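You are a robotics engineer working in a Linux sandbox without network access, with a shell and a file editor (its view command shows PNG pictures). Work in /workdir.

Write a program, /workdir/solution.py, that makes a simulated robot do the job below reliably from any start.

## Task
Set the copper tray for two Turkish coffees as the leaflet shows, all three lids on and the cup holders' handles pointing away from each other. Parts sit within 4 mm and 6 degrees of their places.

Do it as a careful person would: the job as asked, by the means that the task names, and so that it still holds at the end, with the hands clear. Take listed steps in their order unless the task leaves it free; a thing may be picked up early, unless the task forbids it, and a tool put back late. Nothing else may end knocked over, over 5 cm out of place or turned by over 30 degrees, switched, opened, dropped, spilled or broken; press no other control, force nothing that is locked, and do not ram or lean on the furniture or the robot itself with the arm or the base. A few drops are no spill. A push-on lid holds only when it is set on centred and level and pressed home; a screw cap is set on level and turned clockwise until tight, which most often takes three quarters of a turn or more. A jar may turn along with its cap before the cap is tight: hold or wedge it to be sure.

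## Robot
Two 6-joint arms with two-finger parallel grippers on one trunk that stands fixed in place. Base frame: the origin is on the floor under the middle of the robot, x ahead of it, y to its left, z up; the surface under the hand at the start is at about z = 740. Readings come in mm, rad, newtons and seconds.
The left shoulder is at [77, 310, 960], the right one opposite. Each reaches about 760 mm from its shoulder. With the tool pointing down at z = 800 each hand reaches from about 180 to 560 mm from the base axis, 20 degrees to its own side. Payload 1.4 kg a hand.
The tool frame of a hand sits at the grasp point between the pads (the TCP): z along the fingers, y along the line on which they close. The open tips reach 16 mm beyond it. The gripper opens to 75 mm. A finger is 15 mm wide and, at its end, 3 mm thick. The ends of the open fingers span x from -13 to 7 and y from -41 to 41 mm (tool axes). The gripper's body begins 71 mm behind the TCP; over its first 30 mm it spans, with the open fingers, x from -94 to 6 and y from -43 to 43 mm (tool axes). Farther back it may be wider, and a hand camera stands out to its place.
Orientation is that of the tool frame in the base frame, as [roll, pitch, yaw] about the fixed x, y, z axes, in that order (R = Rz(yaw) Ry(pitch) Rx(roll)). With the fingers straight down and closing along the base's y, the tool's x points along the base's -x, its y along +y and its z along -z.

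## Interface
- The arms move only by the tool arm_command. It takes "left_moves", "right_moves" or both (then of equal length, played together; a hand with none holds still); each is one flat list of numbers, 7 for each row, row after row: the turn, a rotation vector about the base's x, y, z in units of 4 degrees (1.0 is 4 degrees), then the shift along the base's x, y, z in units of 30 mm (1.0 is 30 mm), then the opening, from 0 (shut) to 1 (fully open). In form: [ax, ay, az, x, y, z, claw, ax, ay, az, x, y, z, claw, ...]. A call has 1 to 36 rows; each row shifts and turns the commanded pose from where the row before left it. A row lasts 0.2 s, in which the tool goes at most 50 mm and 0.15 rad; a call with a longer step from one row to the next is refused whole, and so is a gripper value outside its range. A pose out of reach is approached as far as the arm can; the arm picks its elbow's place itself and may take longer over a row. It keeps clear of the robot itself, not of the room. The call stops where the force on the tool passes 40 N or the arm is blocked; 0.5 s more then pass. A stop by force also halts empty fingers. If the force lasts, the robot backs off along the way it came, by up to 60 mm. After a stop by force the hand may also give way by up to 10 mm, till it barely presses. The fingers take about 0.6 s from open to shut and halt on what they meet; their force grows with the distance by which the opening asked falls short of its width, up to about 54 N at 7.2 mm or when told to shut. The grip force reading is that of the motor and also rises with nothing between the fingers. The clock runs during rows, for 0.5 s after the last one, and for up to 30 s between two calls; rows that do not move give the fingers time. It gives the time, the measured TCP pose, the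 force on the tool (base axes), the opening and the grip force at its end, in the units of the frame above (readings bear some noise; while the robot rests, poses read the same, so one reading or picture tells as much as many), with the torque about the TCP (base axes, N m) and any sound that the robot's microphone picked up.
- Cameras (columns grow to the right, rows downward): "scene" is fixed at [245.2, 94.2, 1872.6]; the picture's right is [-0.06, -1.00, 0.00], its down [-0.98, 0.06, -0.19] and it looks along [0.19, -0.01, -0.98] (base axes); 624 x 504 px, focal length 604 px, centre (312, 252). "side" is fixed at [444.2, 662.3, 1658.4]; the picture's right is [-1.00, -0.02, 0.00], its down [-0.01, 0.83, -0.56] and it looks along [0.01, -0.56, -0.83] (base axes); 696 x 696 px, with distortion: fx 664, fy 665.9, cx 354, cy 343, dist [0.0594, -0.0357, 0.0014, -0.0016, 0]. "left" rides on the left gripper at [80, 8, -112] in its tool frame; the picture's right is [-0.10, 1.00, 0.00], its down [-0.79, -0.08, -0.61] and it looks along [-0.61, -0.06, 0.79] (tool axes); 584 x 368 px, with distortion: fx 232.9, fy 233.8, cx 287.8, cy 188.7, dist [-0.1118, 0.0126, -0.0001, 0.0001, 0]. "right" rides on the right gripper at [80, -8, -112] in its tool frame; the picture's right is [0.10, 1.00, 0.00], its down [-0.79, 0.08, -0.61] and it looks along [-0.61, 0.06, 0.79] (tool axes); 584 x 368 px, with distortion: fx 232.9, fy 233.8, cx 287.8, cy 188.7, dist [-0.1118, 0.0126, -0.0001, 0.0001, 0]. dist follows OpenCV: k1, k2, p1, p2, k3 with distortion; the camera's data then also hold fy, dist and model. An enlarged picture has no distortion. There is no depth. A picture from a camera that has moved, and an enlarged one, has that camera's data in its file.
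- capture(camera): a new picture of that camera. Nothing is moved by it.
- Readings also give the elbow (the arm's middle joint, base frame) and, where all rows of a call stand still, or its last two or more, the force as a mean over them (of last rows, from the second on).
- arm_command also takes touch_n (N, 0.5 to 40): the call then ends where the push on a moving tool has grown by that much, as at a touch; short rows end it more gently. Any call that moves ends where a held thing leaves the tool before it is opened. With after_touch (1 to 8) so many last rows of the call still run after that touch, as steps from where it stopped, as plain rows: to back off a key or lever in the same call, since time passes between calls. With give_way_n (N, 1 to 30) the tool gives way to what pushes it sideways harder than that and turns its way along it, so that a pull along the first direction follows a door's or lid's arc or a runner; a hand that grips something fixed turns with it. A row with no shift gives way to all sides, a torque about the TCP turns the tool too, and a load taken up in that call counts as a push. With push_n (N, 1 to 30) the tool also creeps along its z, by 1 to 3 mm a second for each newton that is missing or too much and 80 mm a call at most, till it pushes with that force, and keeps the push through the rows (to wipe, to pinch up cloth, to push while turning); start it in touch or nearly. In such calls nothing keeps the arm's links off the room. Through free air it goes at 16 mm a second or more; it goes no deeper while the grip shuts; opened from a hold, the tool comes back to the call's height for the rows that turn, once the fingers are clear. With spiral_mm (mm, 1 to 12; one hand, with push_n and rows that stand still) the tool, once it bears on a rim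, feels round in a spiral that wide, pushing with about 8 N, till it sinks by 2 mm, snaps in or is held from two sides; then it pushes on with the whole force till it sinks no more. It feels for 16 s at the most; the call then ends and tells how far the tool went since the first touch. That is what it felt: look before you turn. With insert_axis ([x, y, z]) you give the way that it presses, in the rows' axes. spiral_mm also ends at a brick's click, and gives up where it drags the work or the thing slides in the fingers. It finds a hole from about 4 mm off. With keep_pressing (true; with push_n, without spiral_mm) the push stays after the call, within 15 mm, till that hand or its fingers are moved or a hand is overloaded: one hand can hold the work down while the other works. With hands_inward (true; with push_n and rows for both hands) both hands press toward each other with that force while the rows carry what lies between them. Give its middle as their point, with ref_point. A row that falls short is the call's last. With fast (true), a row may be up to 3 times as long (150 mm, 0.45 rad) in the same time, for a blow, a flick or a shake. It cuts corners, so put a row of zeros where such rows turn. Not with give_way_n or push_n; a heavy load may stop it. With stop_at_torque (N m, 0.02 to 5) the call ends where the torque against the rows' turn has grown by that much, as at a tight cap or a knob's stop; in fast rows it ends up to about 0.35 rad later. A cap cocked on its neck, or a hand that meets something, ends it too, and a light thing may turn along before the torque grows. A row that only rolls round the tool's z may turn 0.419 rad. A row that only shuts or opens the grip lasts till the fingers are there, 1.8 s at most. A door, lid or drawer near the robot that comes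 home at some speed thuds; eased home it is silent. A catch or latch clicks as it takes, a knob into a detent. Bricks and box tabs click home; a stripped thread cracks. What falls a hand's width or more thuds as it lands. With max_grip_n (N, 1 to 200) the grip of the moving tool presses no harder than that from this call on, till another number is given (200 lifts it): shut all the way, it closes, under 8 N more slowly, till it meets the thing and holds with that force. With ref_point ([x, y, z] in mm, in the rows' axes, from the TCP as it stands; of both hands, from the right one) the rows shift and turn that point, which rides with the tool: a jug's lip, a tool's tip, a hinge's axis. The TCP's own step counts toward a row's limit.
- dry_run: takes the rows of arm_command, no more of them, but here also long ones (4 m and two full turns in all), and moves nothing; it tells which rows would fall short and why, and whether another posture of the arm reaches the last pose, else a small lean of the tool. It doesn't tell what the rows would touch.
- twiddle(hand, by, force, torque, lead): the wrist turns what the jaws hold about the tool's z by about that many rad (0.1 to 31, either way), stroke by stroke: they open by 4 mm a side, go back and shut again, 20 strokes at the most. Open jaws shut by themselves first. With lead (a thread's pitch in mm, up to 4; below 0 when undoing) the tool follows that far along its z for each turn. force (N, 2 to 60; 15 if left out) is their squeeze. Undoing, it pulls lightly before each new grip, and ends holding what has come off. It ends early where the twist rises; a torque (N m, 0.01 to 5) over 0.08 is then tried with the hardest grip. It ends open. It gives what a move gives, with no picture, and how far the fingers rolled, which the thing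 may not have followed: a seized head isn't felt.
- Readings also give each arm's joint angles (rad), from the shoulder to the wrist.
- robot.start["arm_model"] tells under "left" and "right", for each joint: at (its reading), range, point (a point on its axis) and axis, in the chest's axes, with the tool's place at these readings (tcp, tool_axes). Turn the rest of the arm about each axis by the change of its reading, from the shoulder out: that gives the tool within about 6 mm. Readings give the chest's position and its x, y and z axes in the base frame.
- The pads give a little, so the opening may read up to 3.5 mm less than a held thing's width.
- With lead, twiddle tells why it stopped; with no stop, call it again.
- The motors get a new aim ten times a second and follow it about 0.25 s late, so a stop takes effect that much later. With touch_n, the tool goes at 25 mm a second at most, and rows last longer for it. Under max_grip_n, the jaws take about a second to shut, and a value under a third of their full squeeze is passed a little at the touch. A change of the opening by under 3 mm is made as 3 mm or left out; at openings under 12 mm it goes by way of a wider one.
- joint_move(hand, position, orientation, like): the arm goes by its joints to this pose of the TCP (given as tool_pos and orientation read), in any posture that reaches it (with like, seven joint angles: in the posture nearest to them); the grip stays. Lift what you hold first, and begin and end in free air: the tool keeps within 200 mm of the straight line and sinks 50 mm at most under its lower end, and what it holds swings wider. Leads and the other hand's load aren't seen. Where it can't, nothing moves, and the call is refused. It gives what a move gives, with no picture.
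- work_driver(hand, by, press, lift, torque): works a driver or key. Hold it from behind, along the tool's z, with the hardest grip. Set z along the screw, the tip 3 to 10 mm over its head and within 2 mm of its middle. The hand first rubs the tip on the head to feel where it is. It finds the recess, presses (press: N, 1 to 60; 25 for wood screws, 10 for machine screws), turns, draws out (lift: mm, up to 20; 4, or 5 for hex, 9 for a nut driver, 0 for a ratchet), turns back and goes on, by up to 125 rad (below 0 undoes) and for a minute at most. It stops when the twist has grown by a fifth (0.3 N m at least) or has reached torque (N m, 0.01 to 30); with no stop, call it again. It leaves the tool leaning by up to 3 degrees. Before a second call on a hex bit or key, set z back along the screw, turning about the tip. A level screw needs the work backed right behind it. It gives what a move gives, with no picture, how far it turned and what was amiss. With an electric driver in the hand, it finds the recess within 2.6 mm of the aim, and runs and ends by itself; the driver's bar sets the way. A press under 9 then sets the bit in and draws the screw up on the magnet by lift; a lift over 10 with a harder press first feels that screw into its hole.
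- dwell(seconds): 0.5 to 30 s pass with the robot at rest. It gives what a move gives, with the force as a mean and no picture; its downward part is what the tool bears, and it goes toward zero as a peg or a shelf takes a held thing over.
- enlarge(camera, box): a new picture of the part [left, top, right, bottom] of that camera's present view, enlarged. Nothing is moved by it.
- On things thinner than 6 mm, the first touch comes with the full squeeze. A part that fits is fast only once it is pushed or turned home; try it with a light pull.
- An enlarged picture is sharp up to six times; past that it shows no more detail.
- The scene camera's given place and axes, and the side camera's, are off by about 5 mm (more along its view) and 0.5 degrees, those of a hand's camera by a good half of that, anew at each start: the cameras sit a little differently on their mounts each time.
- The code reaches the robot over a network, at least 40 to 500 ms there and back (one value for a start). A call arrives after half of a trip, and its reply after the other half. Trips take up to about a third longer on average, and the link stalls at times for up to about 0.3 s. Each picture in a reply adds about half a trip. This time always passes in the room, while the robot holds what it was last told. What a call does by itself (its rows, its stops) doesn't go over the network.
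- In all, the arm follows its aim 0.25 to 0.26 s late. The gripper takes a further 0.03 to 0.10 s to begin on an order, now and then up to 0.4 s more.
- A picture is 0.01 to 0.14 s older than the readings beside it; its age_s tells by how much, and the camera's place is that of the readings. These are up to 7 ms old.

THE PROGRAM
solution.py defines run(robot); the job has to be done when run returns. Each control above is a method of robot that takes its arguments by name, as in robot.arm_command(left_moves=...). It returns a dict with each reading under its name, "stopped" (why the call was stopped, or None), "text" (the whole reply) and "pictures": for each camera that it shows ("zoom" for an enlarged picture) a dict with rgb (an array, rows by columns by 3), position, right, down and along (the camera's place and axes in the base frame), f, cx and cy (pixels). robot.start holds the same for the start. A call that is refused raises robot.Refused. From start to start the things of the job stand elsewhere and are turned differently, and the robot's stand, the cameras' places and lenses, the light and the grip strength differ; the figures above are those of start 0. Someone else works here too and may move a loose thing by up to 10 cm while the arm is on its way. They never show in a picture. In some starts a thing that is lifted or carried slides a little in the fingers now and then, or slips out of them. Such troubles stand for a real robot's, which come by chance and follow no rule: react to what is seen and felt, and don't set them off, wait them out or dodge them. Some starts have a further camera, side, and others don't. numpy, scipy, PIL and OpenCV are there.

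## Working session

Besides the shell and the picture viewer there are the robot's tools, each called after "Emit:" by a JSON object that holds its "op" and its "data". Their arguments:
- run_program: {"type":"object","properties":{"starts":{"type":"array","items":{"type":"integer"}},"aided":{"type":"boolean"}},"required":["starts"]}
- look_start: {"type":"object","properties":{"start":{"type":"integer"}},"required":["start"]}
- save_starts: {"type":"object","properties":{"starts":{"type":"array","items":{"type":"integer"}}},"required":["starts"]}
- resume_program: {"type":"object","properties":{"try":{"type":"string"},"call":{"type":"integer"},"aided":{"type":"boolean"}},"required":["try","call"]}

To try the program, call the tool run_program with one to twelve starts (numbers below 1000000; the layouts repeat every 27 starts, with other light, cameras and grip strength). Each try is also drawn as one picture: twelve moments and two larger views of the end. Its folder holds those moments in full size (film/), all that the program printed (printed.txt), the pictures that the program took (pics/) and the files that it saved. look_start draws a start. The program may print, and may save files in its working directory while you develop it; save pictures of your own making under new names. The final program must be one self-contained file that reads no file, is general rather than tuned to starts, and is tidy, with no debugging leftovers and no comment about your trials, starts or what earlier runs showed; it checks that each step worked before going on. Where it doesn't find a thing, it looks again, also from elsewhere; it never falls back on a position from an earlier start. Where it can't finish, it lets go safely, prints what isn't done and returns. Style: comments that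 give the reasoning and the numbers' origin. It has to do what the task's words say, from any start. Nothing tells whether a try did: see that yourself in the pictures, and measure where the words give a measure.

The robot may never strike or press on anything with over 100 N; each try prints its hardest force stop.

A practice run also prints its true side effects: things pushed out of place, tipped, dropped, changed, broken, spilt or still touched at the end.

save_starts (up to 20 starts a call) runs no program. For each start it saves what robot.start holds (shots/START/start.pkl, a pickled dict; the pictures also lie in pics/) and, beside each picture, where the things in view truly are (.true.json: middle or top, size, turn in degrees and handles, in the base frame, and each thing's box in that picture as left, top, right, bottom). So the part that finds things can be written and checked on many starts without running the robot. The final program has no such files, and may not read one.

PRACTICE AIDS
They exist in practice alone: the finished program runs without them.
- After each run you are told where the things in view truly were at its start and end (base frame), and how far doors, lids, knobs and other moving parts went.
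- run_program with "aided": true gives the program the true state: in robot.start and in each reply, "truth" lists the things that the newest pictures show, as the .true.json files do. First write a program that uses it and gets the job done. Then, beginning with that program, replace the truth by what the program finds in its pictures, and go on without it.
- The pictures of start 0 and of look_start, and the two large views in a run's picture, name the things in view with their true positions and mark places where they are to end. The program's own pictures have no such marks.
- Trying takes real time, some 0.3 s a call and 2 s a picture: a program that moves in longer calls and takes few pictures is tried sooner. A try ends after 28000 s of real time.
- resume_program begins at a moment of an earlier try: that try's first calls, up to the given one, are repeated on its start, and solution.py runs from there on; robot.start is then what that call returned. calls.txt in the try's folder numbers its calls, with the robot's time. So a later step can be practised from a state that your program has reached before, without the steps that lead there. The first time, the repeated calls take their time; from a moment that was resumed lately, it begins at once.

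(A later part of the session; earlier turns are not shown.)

```bash
cd /workdir; cat > tr.py <<'E'
import json,os
def truth(s):
    T={}
    for c in ['scene','side','left','right']:
        f=f'/workdir/shots/{s}/pics/000_{c}.true.json'
        if os.path.exists(f):
            for t in json.load(open(f))['things']:
                T[(t['name'],tuple(t.get('centre',t.get('top',[0]))))]=t
    return [t for k,t in sorted(T.items())]
if __name__=='__main__':
  for s in range(40):
    print('START',s, json.load(open(f'/workdir/shots/{s}/pics/000_scene.json'))['position'], os.path.exists(f'/workdir/shots/{s}/pics/000_side.png'))
    for t in truth(s):
        if 'size' not in t: print('   ??',t); continue
        if t['name']=='copper coffee tray' or t['tilt']>0 or 'board' in t['name'] or abs(t['foot_top_z'][0]-748)>0.5: print('  ',t['name'],t['centre'],t['size'],t['yaw'],t['tilt'],t['foot_top_z'])
E
python3 tr.py
python3 - <<'E'
import cv2,numpy as np
for k in range(3):
    ims=[cv2.imread(f'/workdir/shots/{i}/pics/000_scene.png') for i in range(k*9,k*9+9)]
    for j,im in enumerate(ims): cv2.putText(im,str(k*9+j),(5,25),0,1,(0,0,255),2)
    cv2.imwrite(f'/workdir/pics/m{k}.png',np.vstack([np.hstack(ims[r*3:r*3+3]) for r in range(3)]))
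E
```

```text
START 0 [245.2, 94.2, 1872.6] True
   copper coffee tray [455.0, 69.0, 747.0] [300.0, 205.0, 14.0] -179.0 0 [740.0, 754.0]
   cup board [545.0, 355.0, 744.0] [220.0, 290.0, 8.0] -90.0 0 [740.0, 748.0]
   small water glass [649.0, -373.0, 760.0] [46.0, 46.0, 72.0] -178.0 87 [730.0, 790.0]
   sweets board [536.0, -211.0, 744.0] [220.0, 290.0, 8.0] -88.0 0 [740.0, 748.0]
START 1 [199.0, -74.8, 1867.6] True
   copper coffee tray [496.0, 87.0, 747.0] [300.0, 205.0, 14.0] 12.0 0 [740.0, 754.0]
   cup board [535.0, 367.0, 744.0] [220.0, 290.0, 8.0] -88.0 0 [740.0, 748.0]
   cup holder [404.0, 504.0, 759.0] [72.0, 53.0, 42.0] 175.0 74 [720.0, 799.0]
   large sweet lid [625.0, -94.0, 772.0] [61.0, 61.0, 56.0] -74.0 11 [737.0, 807.0]
   sweets board [545.0, -225.0, 744.0] [220.0, 290.0, 8.0] -90.0 0 [740.0, 748.0]
START 2 [138.7, -130.7, 1835.7] True
   copper coffee tray [465.0, 99.0, 747.0] [300.0, 205.0, 14.0] -173.0 0 [740.0, 754.0]
   cup board [545.0, 355.0, 744.0] [220.0, 290.0, 8.0] -90.0 0 [740.0, 748.0]
START 3 [125.1, 215.9, 1757.0] True
   copper coffee tray [520.0, 67.0, 747.0] [300.0, 205.0, 14.0] -90.0 0 [740.0, 754.0]
   cup board [520.0, 364.0, 744.0] [220.0, 290.0, 8.0] -92.0 0 [740.0, 748.0]
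   metal saucer [394.0, -190.0, 754.0] [90.0, 90.0, 16.0] 72.0 16 [731.0, 778.0]
   sweets board [545.0, -225.0, 744.0] [220.0, 290.0, 8.0] -90.0 0 [740.0, 748.0]
START 4 [184.1, -198.8, 1824.4] True
   copper coffee tray [505.0, 165.0, 747.0] [300.0, 205.0, 14.0] -90.0 0 [740.0, 754.0]
   cup board [545.0, 455.0, 744.0] [220.0, 290.0, 8.0] -90.0 0 [740.0, 748.0]
   cup holder [330.0, 521.0, 761.0] [72.0, 53.0, 42.0] 171.0 0 [740.0, 782.0]
   ?? {'name': 'teal t-shirt', 'centre': [666.0, 711.0, 771.0], 'corners': [[763.0, 675.0, 757.0], [674.0, 821.0, 791.0], [567.0, 685.0, 753.0], [641.0, 597.0, 743.0]], 'top_z': 837.0, 'own_corners': [[700.0, 683.0, 742.0], [642.0, 694.0, 741.0], [580.0, 679.0, 741.0], [714.0, 748.0, 741.0]], 'lies_open': 0.2, 'neck': [609.0, 726.0, 762.0], 'box': [576, 253, 595, 282]}
START 5 [276.0, -71.6, 1846.8] True
   copper coffee tray [471.0, 13.0, 747.0] [300.0, 205.0, 14.0] 21.0 0 [740.0, 754.0]
   cup board [545.0, 305.0, 744.0] [220.0, 290.0, 8.0] -90.0 0 [740.0, 748.0]
   cup holder [449.0, 484.0, 761.0] [72.0, 53.0, 42.0] -110.0 0 [740.0, 782.0]
   metal saucer [398.0, -215.0, 756.0] [90.0, 90.0, 16.0] -91.0 19 [733.0, 778.0]
   sweets board [545.0, -275.0, 744.0] [220.0, 290.0, 8.0] -90.0 0 [740.0, 748.0]
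   ?? {'name': 'teal t-shirt', 'centre': [666.0, 561.0, 771.0], 'corners': [[763.0, 525.0, 757.0], [675.0, 671.0, 791.0], [568.0, 535.0, 753.0], [642.0, 447.0, 743.0]], 'top_z': 837.0, 'own_corners': [[700.0, 533.0, 742.0], [642.0, 544.0, 741.0], [580.0, 529.0, 741.0], [714.0, 598.0, 741.0]], 'lies_open': 0.2, 'neck': [609.0, 576.0, 762.0], 'box': [473, 236, 549, 297]}
START 6 [242.5, 22.8, 1870.2] True
   copper coffee tray [505.0, 65.0, 747.0] [300.0, 205.0, 14.0] -90.0 0 [740.0, 754.0]
   cup board [545.0, 355.0, 744.0] [220.0, 290.0, 8.0] -90.0 0 [740.0, 748.0]
   cup holder [312.0, 413.0, 761.0] [72.0, 53.0, 42.0] 33.0 0 [740.0, 782.0]
   metal saucer [382.0, -151.0, 753.0] [90.0, 90.0, 16.0] -5.0 12 [735.0, 771.0]
START 7 [251.3, -187.9, 1812.9] True
   copper coffee tray [489.0, -32.0, 747.0] [300.0, 205.0, 14.0] 93.0 0 [740.0, 754.0]
   cup board [545.0, 255.0, 744.0] [220.0, 290.0, 8.0] -90.0 0 [740.0, 748.0]
   sweets board [538.0, -329.0, 744.0] [220.0, 290.0, 8.0] -93.0 0 [740.0, 748.0]
   ?? {'name': 'teal t-shirt', 'centre': [666.0, 511.0, 771.0], 'corners': [[763.0, 475.0, 757.0], [675.0, 621.0, 791.0], [568.0, 485.0, 753.0], [642.0, 397.0, 743.0]], 'top_z': 837.0, 'own_corners': [[700.0, 483.0, 742.0], [642.0, 494.0, 741.0], [580.0, 479.0, 741.0], [714.0, 548.0, 741.0]], 'lies_open': 0.2, 'neck': [609.0, 526.0, 762.0], 'box': [494, 212, 565, 270]}
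START 8 [395.9, -3.6, 1869.9] True
   copper coffee tray [505.0, 65.0, 747.0] [300.0, 205.0, 14.0] -90.0 0 [740.0, 754.0]
   cup board [541.0, 340.0, 744.0] [220.0, 290.0, 8.0] -90.0 0 [740.0, 748.0]
   cup holder [348.0, 479.0, 761.0] [72.0, 53.0, 42.0] 104.0 0 [740.0, 782.0]
   cup holder [388.0, -341.0, 761.0] [72.0, 53.0, 42.0] -10.0 0 [740.0, 782.0]
   metal saucer [388.0, -150.0, 753.0] [90.0, 90.0, 16.0] 180.0 13 [735.0, 771.0]
   sweets board [545.0, -225.0, 744.0] [220.0, 290.0, 8.0] -90.0 0 [740.0, 748.0]
START 9 [31.6, 19.0, 2215.8] True
   copper coffee tray [501.0, 87.0, 747.0] [300.0, 205.0, 14.0] 4.0 0 [740.0, 754.0]
   cup board [545.0, 355.0, 744.0] [220.0, 290.0, 8.0] -90.0 0 [740.0, 748.0]
   cup holder [339.0, 451.0, 761.0] [72.0, 53.0, 42.0] 175.0 0 [740.0, 782.0]
   cup holder [396.0, -300.0, 769.0] [72.0, 53.0, 42.0] -40.0 25 [731.0, 807.0]
   large sweet lid [654.0, -91.0, 772.0] [61.0, 61.0, 56.0] -6.0 10 [738.0, 806.0]
   metal saucer [328.0, -169.0, 748.0] [90.0, 90.0, 16.0] 29.0 0 [740.0, 755.0]
   small water glass [748.0, -314.0, 761.0] [46.0, 46.0, 72.0] -90.0 87 [728.0, 794.0]
   sweets board [545.0, -225.0, 744.0] [220.0, 290.0, 8.0] -90.0 0 [740.0, 748.0]
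START 10 [114.3, 256.7, 1744.6] True
   copper coffee tray [505.0, 65.0, 747.0] [300.0, 205.0, 14.0] -90.0 0 [740.0, 754.0]
   cup board [538.0, 352.0, 744.0] [220.0, 290.0, 8.0] -87.0 0 [740.0, 748.0]
   sweets board [545.0, -225.0, 744.0] [220.0, 290.0, 8.0] -90.0 0 [740.0, 748.0]
START 11 [142.0, 217.7, 1789.7] True
   copper coffee tray [505.0, 65.0, 747.0] [300.0, 205.0, 14.0] -90.0 0 [740.0, 754.0]
   cup board [545.0, 355.0, 744.0] [220.0, 290.0, 8.0] -90.0 0 [740.0, 748.0]
   cup holder [379.0, -318.0, 764.0] [72.0, 53.0, 42.0] 106.0 15 [734.0, 794.0]
   cup holder [397.0, 479.0, 766.0] [72.0, 53.0, 42.0] 22.0 18 [735.0, 797.0]
   sweets board [545.0, -225.0, 744.0] [220.0, 290.0, 8.0] -90.0 0 [740.0, 748.0]
START 12 [243.2, -44.3, 1868.7] True
   copper coffee tray [509.0, -30.0, 747.0] [300.0, 205.0, 14.0] -93.0 0 [740.0, 754.0]
   cup board [536.0, 268.0, 744.0] [220.0, 290.0, 8.0] -92.0 0 [740.0, 748.0]
   cup holder [375.0, -387.0, 763.0] [72.0, 53.0, 42.0] -129.0 16 [731.0, 795.0]
   cup holder [395.0, 405.0, 763.0] [72.0, 53.0, 42.0] 61.0 18 [729.0, 797.0]
   metal saucer [389.0, -263.0, 753.0] [90.0, 90.0, 16.0] -120.0 13 [731.0, 775.0]
   sweets board [545.0, -325.0, 744.0] [220.0, 290.0, 8.0] -90.0 0 [740.0, 748.0]
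   ?? {'name': 'teal t-shirt', 'centre': [666.0, 511.0, 771.0], 'corners': [[763.0, 475.0, 757.0], [675.0, 621.0, 791.0], [568.0, 485.0, 753.0], [642.0, 397.0, 743.0]], 'top_z': 837.0, 'own_corners': [[700.0, 483.0, 742.0], [642.0, 494.0, 741.0], [580.0, 479.0, 741.0], [714.0, 548.0, 741.0]], 'lies_open': 0.2, 'neck': [609.0, 526.0, 762.0], 'box': [520, 245, 582, 294]}
START 13 [218.7, -249.3, 1788.7] True
   copper coffee tray [442.0, -49.0, 747.0] [300.0, 205.0, 14.0] 180.0 0 [740.0, 754.0]
   cup board [537.0, 246.0, 744.0] [220.0, 290.0, 8.0] -93.0 0 [740.0, 748.0]
   cup holder [317.0, -429.0, 761.0] [72.0, 53.0, 42.0] -107.0 0 [740.0, 782.0]
   porcelain cup [642.0, -160.0, 762.0] [51.0, 51.0, 45.0] -162.0 0 [740.0, 785.0]
   sweets board [520.0, -335.0, 744.0] [220.0, 290.0, 8.0] -91.0 0 [740.0, 748.0]
   ?? {'name': 'teal t-shirt', 'centre': [666.0, 511.0, 771.0], 'corners': [[763.0, 475.0, 757.0], [675.0, 621.0, 791.0], [568.0, 485.0, 753.0], [642.0, 397.0, 743.0]], 'top_z': 837.0, 'own_corners': [[700.0, 483.0, 742.0], [642.0, 494.0, 741.0], [580.0, 479.0, 741.0], [714.0, 548.0, 741.0]], 'lies_open': 0.2, 'neck': [609.0, 526.0, 762.0], 'box': [496, 237, 576, 301]}
START 14 [165.4, -70.5, 1852.3] True
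   copper coffee tray [453.0, 120.0, 747.0] [300.0, 205.0, 14.0] -177.0 0 [740.0, 754.0]
   cup board [545.0, 355.0, 744.0] [220.0, 290.0, 8.0] -90.0 0 [740.0, 748.0]
   cup holder [382.0, 442.0, 763.0] [72.0, 53.0, 42.0] -126.0 21 [729.0, 798.0]
   large sweet lid [656.0, -92.0, 772.0] [61.0, 61.0, 56.0] 171.0 11 [738.0, 806.0]
   porcelain cup [526.0, -80.0, 762.0] [51.0, 51.0, 45.0] -117.0 0 [740.0, 785.0]
START 15 [643.2, 91.8, 1945.2] True
   copper coffee tray [522.0, 17.0, 747.0] [300.0, 205.0, 14.0] -91.0 0 [740.0, 754.0]
   cup board [537.0, 296.0, 744.0] [220.0, 290.0, 8.0] -90.0 0 [740.0, 748.0]
   cup holder [467.0, 473.0, 761.0] [72.0, 53.0, 42.0] -34.0 0 [740.0, 782.0]
   metal saucer [397.0, -233.0, 755.0] [90.0, 90.0, 16.0] 171.0 18 [732.0, 778.0]
   small water glass [711.0, -445.0, 760.0] [46.0, 46.0, 72.0] -158.0 87 [726.0, 795.0]
   sweets board [545.0, -275.0, 744.0] [220.0, 290.0, 8.0] -90.0 0 [740.0, 748.0]
   ?? {'name': 'teal t-shirt', 'centre': [666.0, 561.0, 771.0], 'corners': [[763.0, 525.0, 757.0], [675.0, 671.0, 791.0], [568.0, 535.0, 753.0], [642.0, 447.0, 743.0]], 'top_z': 837.0, 'own_corners': [[700.0, 533.0, 742.0], [642.0, 544.0, 741.0], [580.0, 529.0, 741.0], [714.0, 598.0, 741.0]], 'lies_open': 0.2, 'neck': [609.0, 576.0, 762.0], 'box': [515, 221, 596, 288]}
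START 16 [554.3, 199.4, 1815.9] True
   copper coffee tray [505.0, 65.0, 747.0] [300.0, 205.0, 14.0] -90.0 0 [740.0, 754.0]
   cup board [531.0, 364.0, 744.0] [220.0, 290.0, 8.0] -93.0 0 [740.0, 748.0]
   cup holder [314.0, -143.0, 761.0] [72.0, 53.0, 42.0] 147.0 0 [740.0, 782.0]
   sweets board [545.0, -225.0, 744.0] [220.0, 290.0, 8.0] -90.0 0 [740.0, 748.0]
START 17 [114.6, -380.6, 2110.0] True
   copper coffee tray [505.0, -35.0, 747.0] [300.0, 205.0, 14.0] -90.0 0 [740.0, 754.0]
   cup board [545.0, 255.0, 744.0] [220.0, 290.0, 8.0] -90.0 0 [740.0, 748.0]
   cup holder [380.0, -410.0, 763.0] [72.0, 53.0, 42.0] 132.0 20 [728.0, 798.0]
   cup holder [416.0, 402.0, 761.0] [72.0, 53.0, 42.0] 92.0 0 [740.0, 782.0]
   small cup lid [515.0, -448.0, 768.0] [51.0, 51.0, 45.0] 96.0 18 [738.0, 798.0]
   sweets board [545.0, -325.0, 744.0] [220.0, 290.0, 8.0] -90.0 0 [740.0, 748.0]
   ?? {'name': 'teal t-shirt', 'centre': [666.0, 511.0, 771.0], 'corners': [[763.0, 475.0, 757.0], [675.0, 621.0, 791.0], [568.0, 485.0, 753.0], [642.0, 397.0, 743.0]], 'top_z': 837.0, 'own_corners': [[700.0, 483.0, 742.0], [642.0, 494.0, 741.0], [580.0, 479.0, 741.0], [714.0, 548.0, 741.0]], 'lies_open': 0.2, 'neck': [609.0, 526.0, 762.0], 'box': [508, 220, 591, 286]}
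START 18 [191.4, 237.0, 1782.5] True
   copper coffee tray [479.0, 62.0, 747.0] [300.0, 205.0, 14.0] -164.0 0 [740.0, 754.0]
   cup board [545.0, 355.0, 744.0] [220.0, 290.0, 8.0] -90.0 0 [740.0, 748.0]
   cup holder [354.0, 430.0, 761.0] [72.0, 53.0, 42.0] -93.0 0 [740.0, 782.0]
   sweets board [545.0, -225.0, 744.0] [220.0, 290.0, 8.0] -90.0 0 [740.0, 748.0]
START 19 [168.5, -183.3, 1881.6] True
   copper coffee tray [477.0, 77.0, 747.0] [300.0, 205.0, 14.0] -8.0 0 [740.0, 754.0]
   cup board [545.0, 355.0, 744.0] [220.0, 290.0, 8.0] -90.0 0 [740.0, 748.0]
   cup holder [393.0, 524.0, 761.0] [72.0, 53.0, 42.0] -154.0 0 [740.0, 782.0]
   small cup lid [562.0, -346.0, 768.0] [51.0, 51.0, 45.0] -5.0 20 [737.0, 799.0]
   sweets board [545.0, -225.0, 744.0] [220.0, 290.0, 8.0] -90.0 0 [740.0, 748.0]
START 20 [206.9, -254.3, 1872.6] True
   copper coffee tray [526.0, 67.0, 747.0] [300.0, 205.0, 14.0] -89.0 0 [740.0, 754.0]
   cup board [545.0, 355.0, 744.0] [220.0, 290.0, 8.0] -90.0 0 [740.0, 748.0]
   cup holder [378.0, -303.0, 763.0] [72.0, 53.0, 42.0] 125.0 16 [731.0, 795.0]
   cup holder [415.0, 533.0, 761.0] [72.0, 53.0, 42.0] -172.0 0 [740.0, 782.0]
   metal saucer [397.0, -154.0, 755.0] [90.0, 90.0, 16.0] -4.0 18 [733.0, 777.0]
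   small cup lid [587.0, -349.0, 767.0] [51.0, 51.0, 45.0] 169.0 17 [737.0, 798.0]
   small water glass [733.0, -375.0, 760.0] [46.0, 46.0, 72.0] -137.0 87 [726.0, 795.0]
   sweets board [545.0, -225.0, 744.0] [220.0, 290.0, 8.0] -90.0 0 [740.0, 748.0]
START 21 [267.3, -62.0, 1805.7] True
   copper coffee tray [517.0, 16.0, 747.0] [300.0, 205.0, 14.0] -90.0 0 [740.0, 754.0]
   cup board [545.0, 305.0, 744.0] [220.0, 290.0, 8.0] -90.0 0 [740.0, 748.0]
   metal saucer [398.0, -198.0, 756.0] [90.0, 90.0, 16.0] -92.0 19 [733.0, 778.0]
   sweets board [545.0, -275.0, 744.0] [220.0, 290.0, 8.0] -90.0 0 [740.0, 748.0]
START 22 [204.6, 341.2, 1757.8] True
   copper coffee tray [505.0, 65.0, 747.0] [300.0, 205.0, 14.0] -90.0 0 [740.0, 754.0]
   cup board [545.0, 355.0, 744.0] [220.0, 290.0, 8.0] -90.0 0 [740.0, 748.0]
   cup holder [314.0, -330.0, 761.0] [72.0, 53.0, 42.0] -117.0 0 [740.0, 782.0]
   sweets board [545.0, -225.0, 744.0] [220.0, 290.0, 8.0] -90.0 0 [740.0, 748.0]
   ?? {'name': 'teal t-shirt', 'centre': [666.0, 611.0, 771.0], 'corners': [[763.0, 575.0, 757.0], [675.0, 721.0, 791.0], [568.0, 585.0, 753.0], [642.0, 497.0, 743.0]], 'top_z': 837.0, 'own_corners': [[700.0, 583.0, 742.0], [642.0, 594.0, 741.0], [580.0, 579.0, 741.0], [714.0, 648.0, 741.0]], 'lies_open': 0.2, 'neck': [609.0, 626.0, 762.0], 'box': [534, 249, 595, 314]}
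START 23 [476.5, 159.9, 1898.6] True
   copper coffee tray [505.0, 65.0, 747.0] [300.0, 205.0, 14.0] -90.0 0 [740.0, 754.0]
   cup board [525.0, 357.0, 744.0] [220.0, 290.0, 8.0] -84.0 0 [740.0, 748.0]
   cup holder [285.0, -148.0, 761.0] [72.0, 53.0, 42.0] 76.0 0 [740.0, 782.0]
   porcelain cup [656.0, -35.0, 762.0] [51.0, 51.0, 45.0] -2.0 0 [740.0, 785.0]
   small water glass [678.0, -387.0, 760.0] [46.0, 46.0, 72.0] -4.0 87 [726.0, 795.0]
   sweets board [545.0, -225.0, 744.0] [220.0, 290.0, 8.0] -90.0 0 [740.0, 748.0]
START 24 [243.0, 161.7, 1816.5] True
   copper coffee tray [482.0, 89.0, 747.0] [300.0, 205.0, 14.0] -14.0 0 [740.0, 754.0]
   cup board [545.0, 355.0, 744.0] [220.0, 290.0, 8.0] -90.0 0 [740.0, 748.0]
   cup holder [371.0, -325.0, 761.0] [72.0, 53.0, 42.0] -114.0 0 [740.0, 782.0]
   porcelain cup [544.0, -96.0, 764.0] [51.0, 51.0, 45.0] -148.0 5 [738.0, 789.0]
   sweets board [545.0, -225.0, 744.0] [220.0, 290.0, 8.0] -90.0 0 [740.0, 748.0]
START 25 [235.6, 367.5, 1771.7] True
   copper coffee tray [531.0, 55.0, 747.0] [300.0, 205.0, 14.0] -2.0 0 [740.0, 754.0]
   cup board [545.0, 355.0, 744.0] [220.0, 290.0, 8.0] -90.0 0 [740.0, 748.0]
   cup holder [400.0, 478.0, 765.0] [72.0, 53.0, 42.0] 174.0 22 [735.0, 796.0]
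   small cup lid [563.0, -347.0, 768.0] [51.0, 51.0, 45.0] 3.0 19 [738.0, 798.0]
   sweets board [545.0, -225.0, 744.0] [220.0, 290.0, 8.0] -90.0 0 [740.0, 748.0]
START 26 [167.7, 205.7, 1887.8] True
   copper coffee tray [513.0, -40.0, 747.0] [300.0, 205.0, 14.0] 12.0 0 [740.0, 754.0]
   cup board [520.0, 264.0, 744.0] [220.0, 290.0, 8.0] -90.0 0 [740.0, 748.0]
   cup holder [452.0, 455.0, 761.0] [72.0, 53.0, 42.0] -150.0 0 [740.0, 782.0]
   small water glass [643.0, -483.0, 760.0] [46.0, 46.0, 72.0] -167.0 87 [730.0, 790.0]
   sweets board [531.0, -322.0, 744.0] [220.0, 290.0, 8.0] -86.0 0 [740.0, 748.0]
   ?? {'name': 'teal t-shirt', 'centre': [666.0, 511.0, 771.0], 'corners': [[763.0, 475.0, 757.0], [675.0, 621.0, 791.0], [568.0, 485.0, 753.0], [642.0, 397.0, 743.0]], 'top_z': 837.0, 'own_corners': [[700.0, 483.0, 742.0], [642.0, 494.0, 741.0], [580.0, 479.0, 741.0], [714.0, 548.0, 741.0]], 'lies_open': 0.2, 'neck': [609.0, 526.0, 762.0], 'box': [471, 214, 542, 270]}
START 27 [103.4, -56.4, 2198.6] True
   copper coffee tray [455.0, 69.0, 747.0] [300.0, 205.0, 14.0] -179.0 0 [740.0, 754.0]
   cup board [545.0, 355.0, 744.0] [220.0, 290.0, 8.0] -90.0 0 [740.0, 748.0]
   small water glass [649.0, -373.0, 760.0] [46.0, 46.0, 72.0] -178.0 87 [730.0, 790.0]
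   sweets board [536.0, -211.0, 744.0] [220.0, 290.0, 8.0] -88.0 0 [740.0, 748.0]
START 28 [199.4, 366.5, 1820.1] True
   copper coffee tray [496.0, 87.0, 747.0] [300.0, 205.0, 14.0] 12.0 0 [740.0, 754.0]
   cup board [535.0, 367.0, 744.0] [220.0, 290.0, 8.0] -88.0 0 [740.0, 748.0]
   cup holder [404.0, 504.0, 759.0] [72.0, 53.0, 42.0] 175.0 74 [720.0, 799.0]
   large sweet lid [625.0, -94.0, 772.0] [61.0, 61.0, 56.0] -74.0 11 [737.0, 807.0]
   sweets board [545.0, -225.0, 744.0] [220.0, 290.0, 8.0] -90.0 0 [740.0, 748.0]
   ?? {'name': 'teal t-shirt', 'centre': [666.0, 611.0, 771.0], 'corners': [[763.0, 575.0, 757.0], [675.0, 721.0, 791.0], [568.0, 585.0, 753.0], [642.0, 497.0, 743.0]], 'top_z': 837.0, 'own_corners': [[700.0, 583.0, 742.0], [642.0, 594.0, 741.0], [580.0, 579.0, 741.0], [714.0, 648.0, 741.0]], 'lies_open': 0.2, 'neck': [609.0, 626.0, 762.0], 'box': [489, 216, 563, 276]}
START 29 [245.8, -179.4, 1776.3] True
   copper coffee tray [465.0, 99.0, 747.0] [300.0, 205.0, 14.0] -173.0 0 [740.0, 754.0]
   cup board [545.0, 355.0, 744.0] [220.0, 290.0, 8.0] -90.0 0 [740.0, 748.0]
   sweets board [521.0, -245.0, 744.0] [220.0, 290.0, 8.0] -84.0 0 [740.0, 748.0]
START 30 [243.8, 210.4, 1792.5] True
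   copper coffee tray [520.0, 67.0, 747.0] [300.0, 205.0, 14.0] -90.0 0 [740.0, 754.0]
   cup board [520.0, 364.0, 744.0] [220.0, 290.0, 8.0] -92.0 0 [740.0, 748.0]
   metal saucer [394.0, -190.0, 754.0] [90.0, 90.0, 16.0] 72.0 16 [731.0, 778.0]
   sweets board [545.0, -225.0, 744.0] [220.0, 290.0, 8.0] -90.0 0 [740.0, 748.0]
START 31 [99.6, -101.8, 1821.8] True
   copper coffee tray [505.0, 165.0, 747.0] [300.0, 205.0, 14.0] -90.0 0 [740.0, 754.0]
   cup board [545.0, 455.0, 744.0] [220.0, 290.0, 8.0] -90.0 0 [740.0, 748.0]
   cup holder [330.0, 521.0, 761.0] [72.0, 53.0, 42.0] 171.0 0 [740.0, 782.0]
START 32 [88.4, 1.6, 2171.4] True
   copper coffee tray [471.0, 13.0, 747.0] [300.0, 205.0, 14.0] 21.0 0 [740.0, 754.0]
   cup board [545.0, 305.0, 744.0] [220.0, 290.0, 8.0] -90.0 0 [740.0, 748.0]
   cup holder [449.0, 484.0, 761.0] [72.0, 53.0, 42.0] -110.0 0 [740.0, 782.0]
   metal saucer [398.0, -215.0, 756.0] [90.0, 90.0, 16.0] -91.0 19 [733.0, 778.0]
   sweets board [545.0, -275.0, 744.0] [220.0, 290.0, 8.0] -90.0 0 [740.0, 748.0]
START 33 [268.6, 228.1, 1856.1] True
   copper coffee tray [505.0, 65.0, 747.0] [300.0, 205.0, 14.0] -90.0 0 [740.0, 754.0]
   cup board [545.0, 355.0, 744.0] [220.0, 290.0, 8.0] -90.0 0 [740.0, 748.0]
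   cup holder [312.0, 413.0, 761.0] [72.0, 53.0, 42.0] 33.0 0 [740.0, 782.0]
   metal saucer [382.0, -151.0, 753.0] [90.0, 90.0, 16.0] -5.0 12 [735.0, 771.0]
   sweets board [539.0, -218.0, 744.0] [220.0, 290.0, 8.0] -91.0 0 [740.0, 748.0]
START 34 [277.7, 301.0, 1773.1] True
   copper coffee tray [489.0, -32.0, 747.0] [300.0, 205.0, 14.0] 93.0 0 [740.0, 754.0]
   cup board [545.0, 255.0, 744.0] [220.0, 290.0, 8.0] -90.0 0 [740.0, 748.0]
   sweets board [538.0, -329.0, 744.0] [220.0, 290.0, 8.0] -93.0 0 [740.0, 748.0]
   ?? {'name': 'teal t-shirt', 'centre': [666.0, 511.0, 771.0], 'corners': [[763.0, 475.0, 757.0], [675.0, 621.0, 791.0], [568.0, 485.0, 753.0], [642.0, 397.0, 743.0]], 'top_z': 837.0, 'own_corners': [[700.0, 483.0, 742.0], [642.0, 494.0, 741.0], [580.0, 479.0, 741.0], [714.0, 548.0, 741.0]], 'lies_open': 0.2, 'neck': [609.0, 526.0, 762.0], 'box': [526, 207, 597, 269]}
START 35 [154.7, 93.1, 1833.7] True
   copper coffee tray [505.0, 65.0, 747.0] [300.0, 205.0, 14.0] -90.0 0 [740.0, 754.0]
   cup board [541.0, 340.0, 744.0] [220.0, 290.0, 8.0] -90.0 0 [740.0, 748.0]
   cup holder [348.0, 479.0, 761.0] [72.0, 53.0, 42.0] 104.0 0 [740.0, 782.0]
   cup holder [388.0, -341.0, 761.0] [72.0, 53.0, 42.0] -10.0 0 [740.0, 782.0]
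   metal saucer [388.0, -150.0, 753.0] [90.0, 90.0, 16.0] 180.0 13 [735.0, 771.0]
   sweets board [545.0, -225.0, 744.0] [220.0, 290.0, 8.0] -90.0 0 [740.0, 748.0]
START 36 [204.5, 4.9, 1857.6] True
   copper coffee tray [501.0, 87.0, 747.0] [300.0, 205.0, 14.0] 4.0 0 [740.0, 754.0]
   cup board [545.0, 355.0, 744.0] [220.0, 290.0, 8.0] -90.0 0 [740.0, 748.0]
   cup holder [339.0, 451.0, 761.0] [72.0, 53.0, 42.0] 175.0 0 [740.0, 782.0]
   cup holder [396.0, -300.0, 769.0] [72.0, 53.0, 42.0] -40.0 25 [731.0, 807.0]
   large sweet lid [654.0, -91.0, 772.0] [61.0, 61.0, 56.0] -6.0 10 [738.0, 806.0]
   metal saucer [328.0, -169.0, 748.0] [90.0, 90.0, 16.0] 29.0 0 [740.0, 755.0]
   small water glass [748.0, -314.0, 761.0] [46.0, 46.0, 72.0] -90.0 87 [728.0, 794.0]
START 37 [124.1, -25.4, 1868.6] True
   copper coffee tray [505.0, 65.0, 747.0] [300.0, 205.0, 14.0] -90.0 0 [740.0, 754.0]
   cup board [538.0, 352.0, 744.0] [220.0, 290.0, 8.0] -87.0 0 [740.0, 748.0]
   sweets board [545.0, -225.0, 744.0] [220.0, 290.0, 8.0] -90.0 0 [740.0, 748.0]
START 38 [206.9, 265.8, 1800.5] True
   copper coffee tray [505.0, 65.0, 747.0] [300.0, 205.0, 14.0] -90.0 0 [740.0, 754.0]
   cup board [545.0, 355.0, 744.0] [220.0, 290.0, 8.0] -90.0 0 [740.0, 748.0]
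   cup holder [379.0, -318.0, 764.0] [72.0, 53.0, 42.0] 106.0 15 [734.0, 794.0]
   cup holder [397.0, 479.0, 766.0] [72.0, 53.0, 42.0] 22.0 18 [735.0, 797.0]
   sweets board [545.0, -225.0, 744.0] [220.0, 290.0, 8.0] -90.0 0 [740.0, 748.0]
START 39 [461.9, 135.1, 1891.6] True
   copper coffee tray [509.0, -30.0, 747.0] [300.0, 205.0, 14.0] -93.0 0 [740.0, 754.0]
   cup board [536.0, 268.0, 744.0] [220.0, 290.0, 8.0] -91.0 0 [740.0, 748.0]
   cup holder [376.0, -387.0, 763.0] [72.0, 53.0, 42.0] -128.0 16 [731.0, 795.0]
   cup holder [395.0, 405.0, 763.0] [72.0, 53.0, 42.0] 61.0 18 [729.0, 797.0]
   metal saucer [389.0, -263.0, 753.0] [90.0, 90.0, 16.0] -120.0 13 [731.0, 775.0]
   sweets board [545.0, -325.0, 744.0] [220.0, 290.0, 8.0] -90.0 0 [740.0, 748.0]
   ?? {'name': 'teal t-shirt', 'centre': [666.0, 511.0, 771.0], 'corners': [[763.0, 475.0, 757.0], [674.0, 621.0, 791.0], [567.0, 485.0, 753.0], [641.0, 397.0, 743.0]], 'top_z': 837.0, 'own_corners': [[700.0, 483.0, 742.0], [642.0, 494.0, 741.0], [580.0, 479.0, 741.0], [714.0, 548.0, 741.0]], 'lies_open': 0.2, 'neck': [609.0, 526.0, 762.0], 'box': [488, 224, 561, 284]}
```

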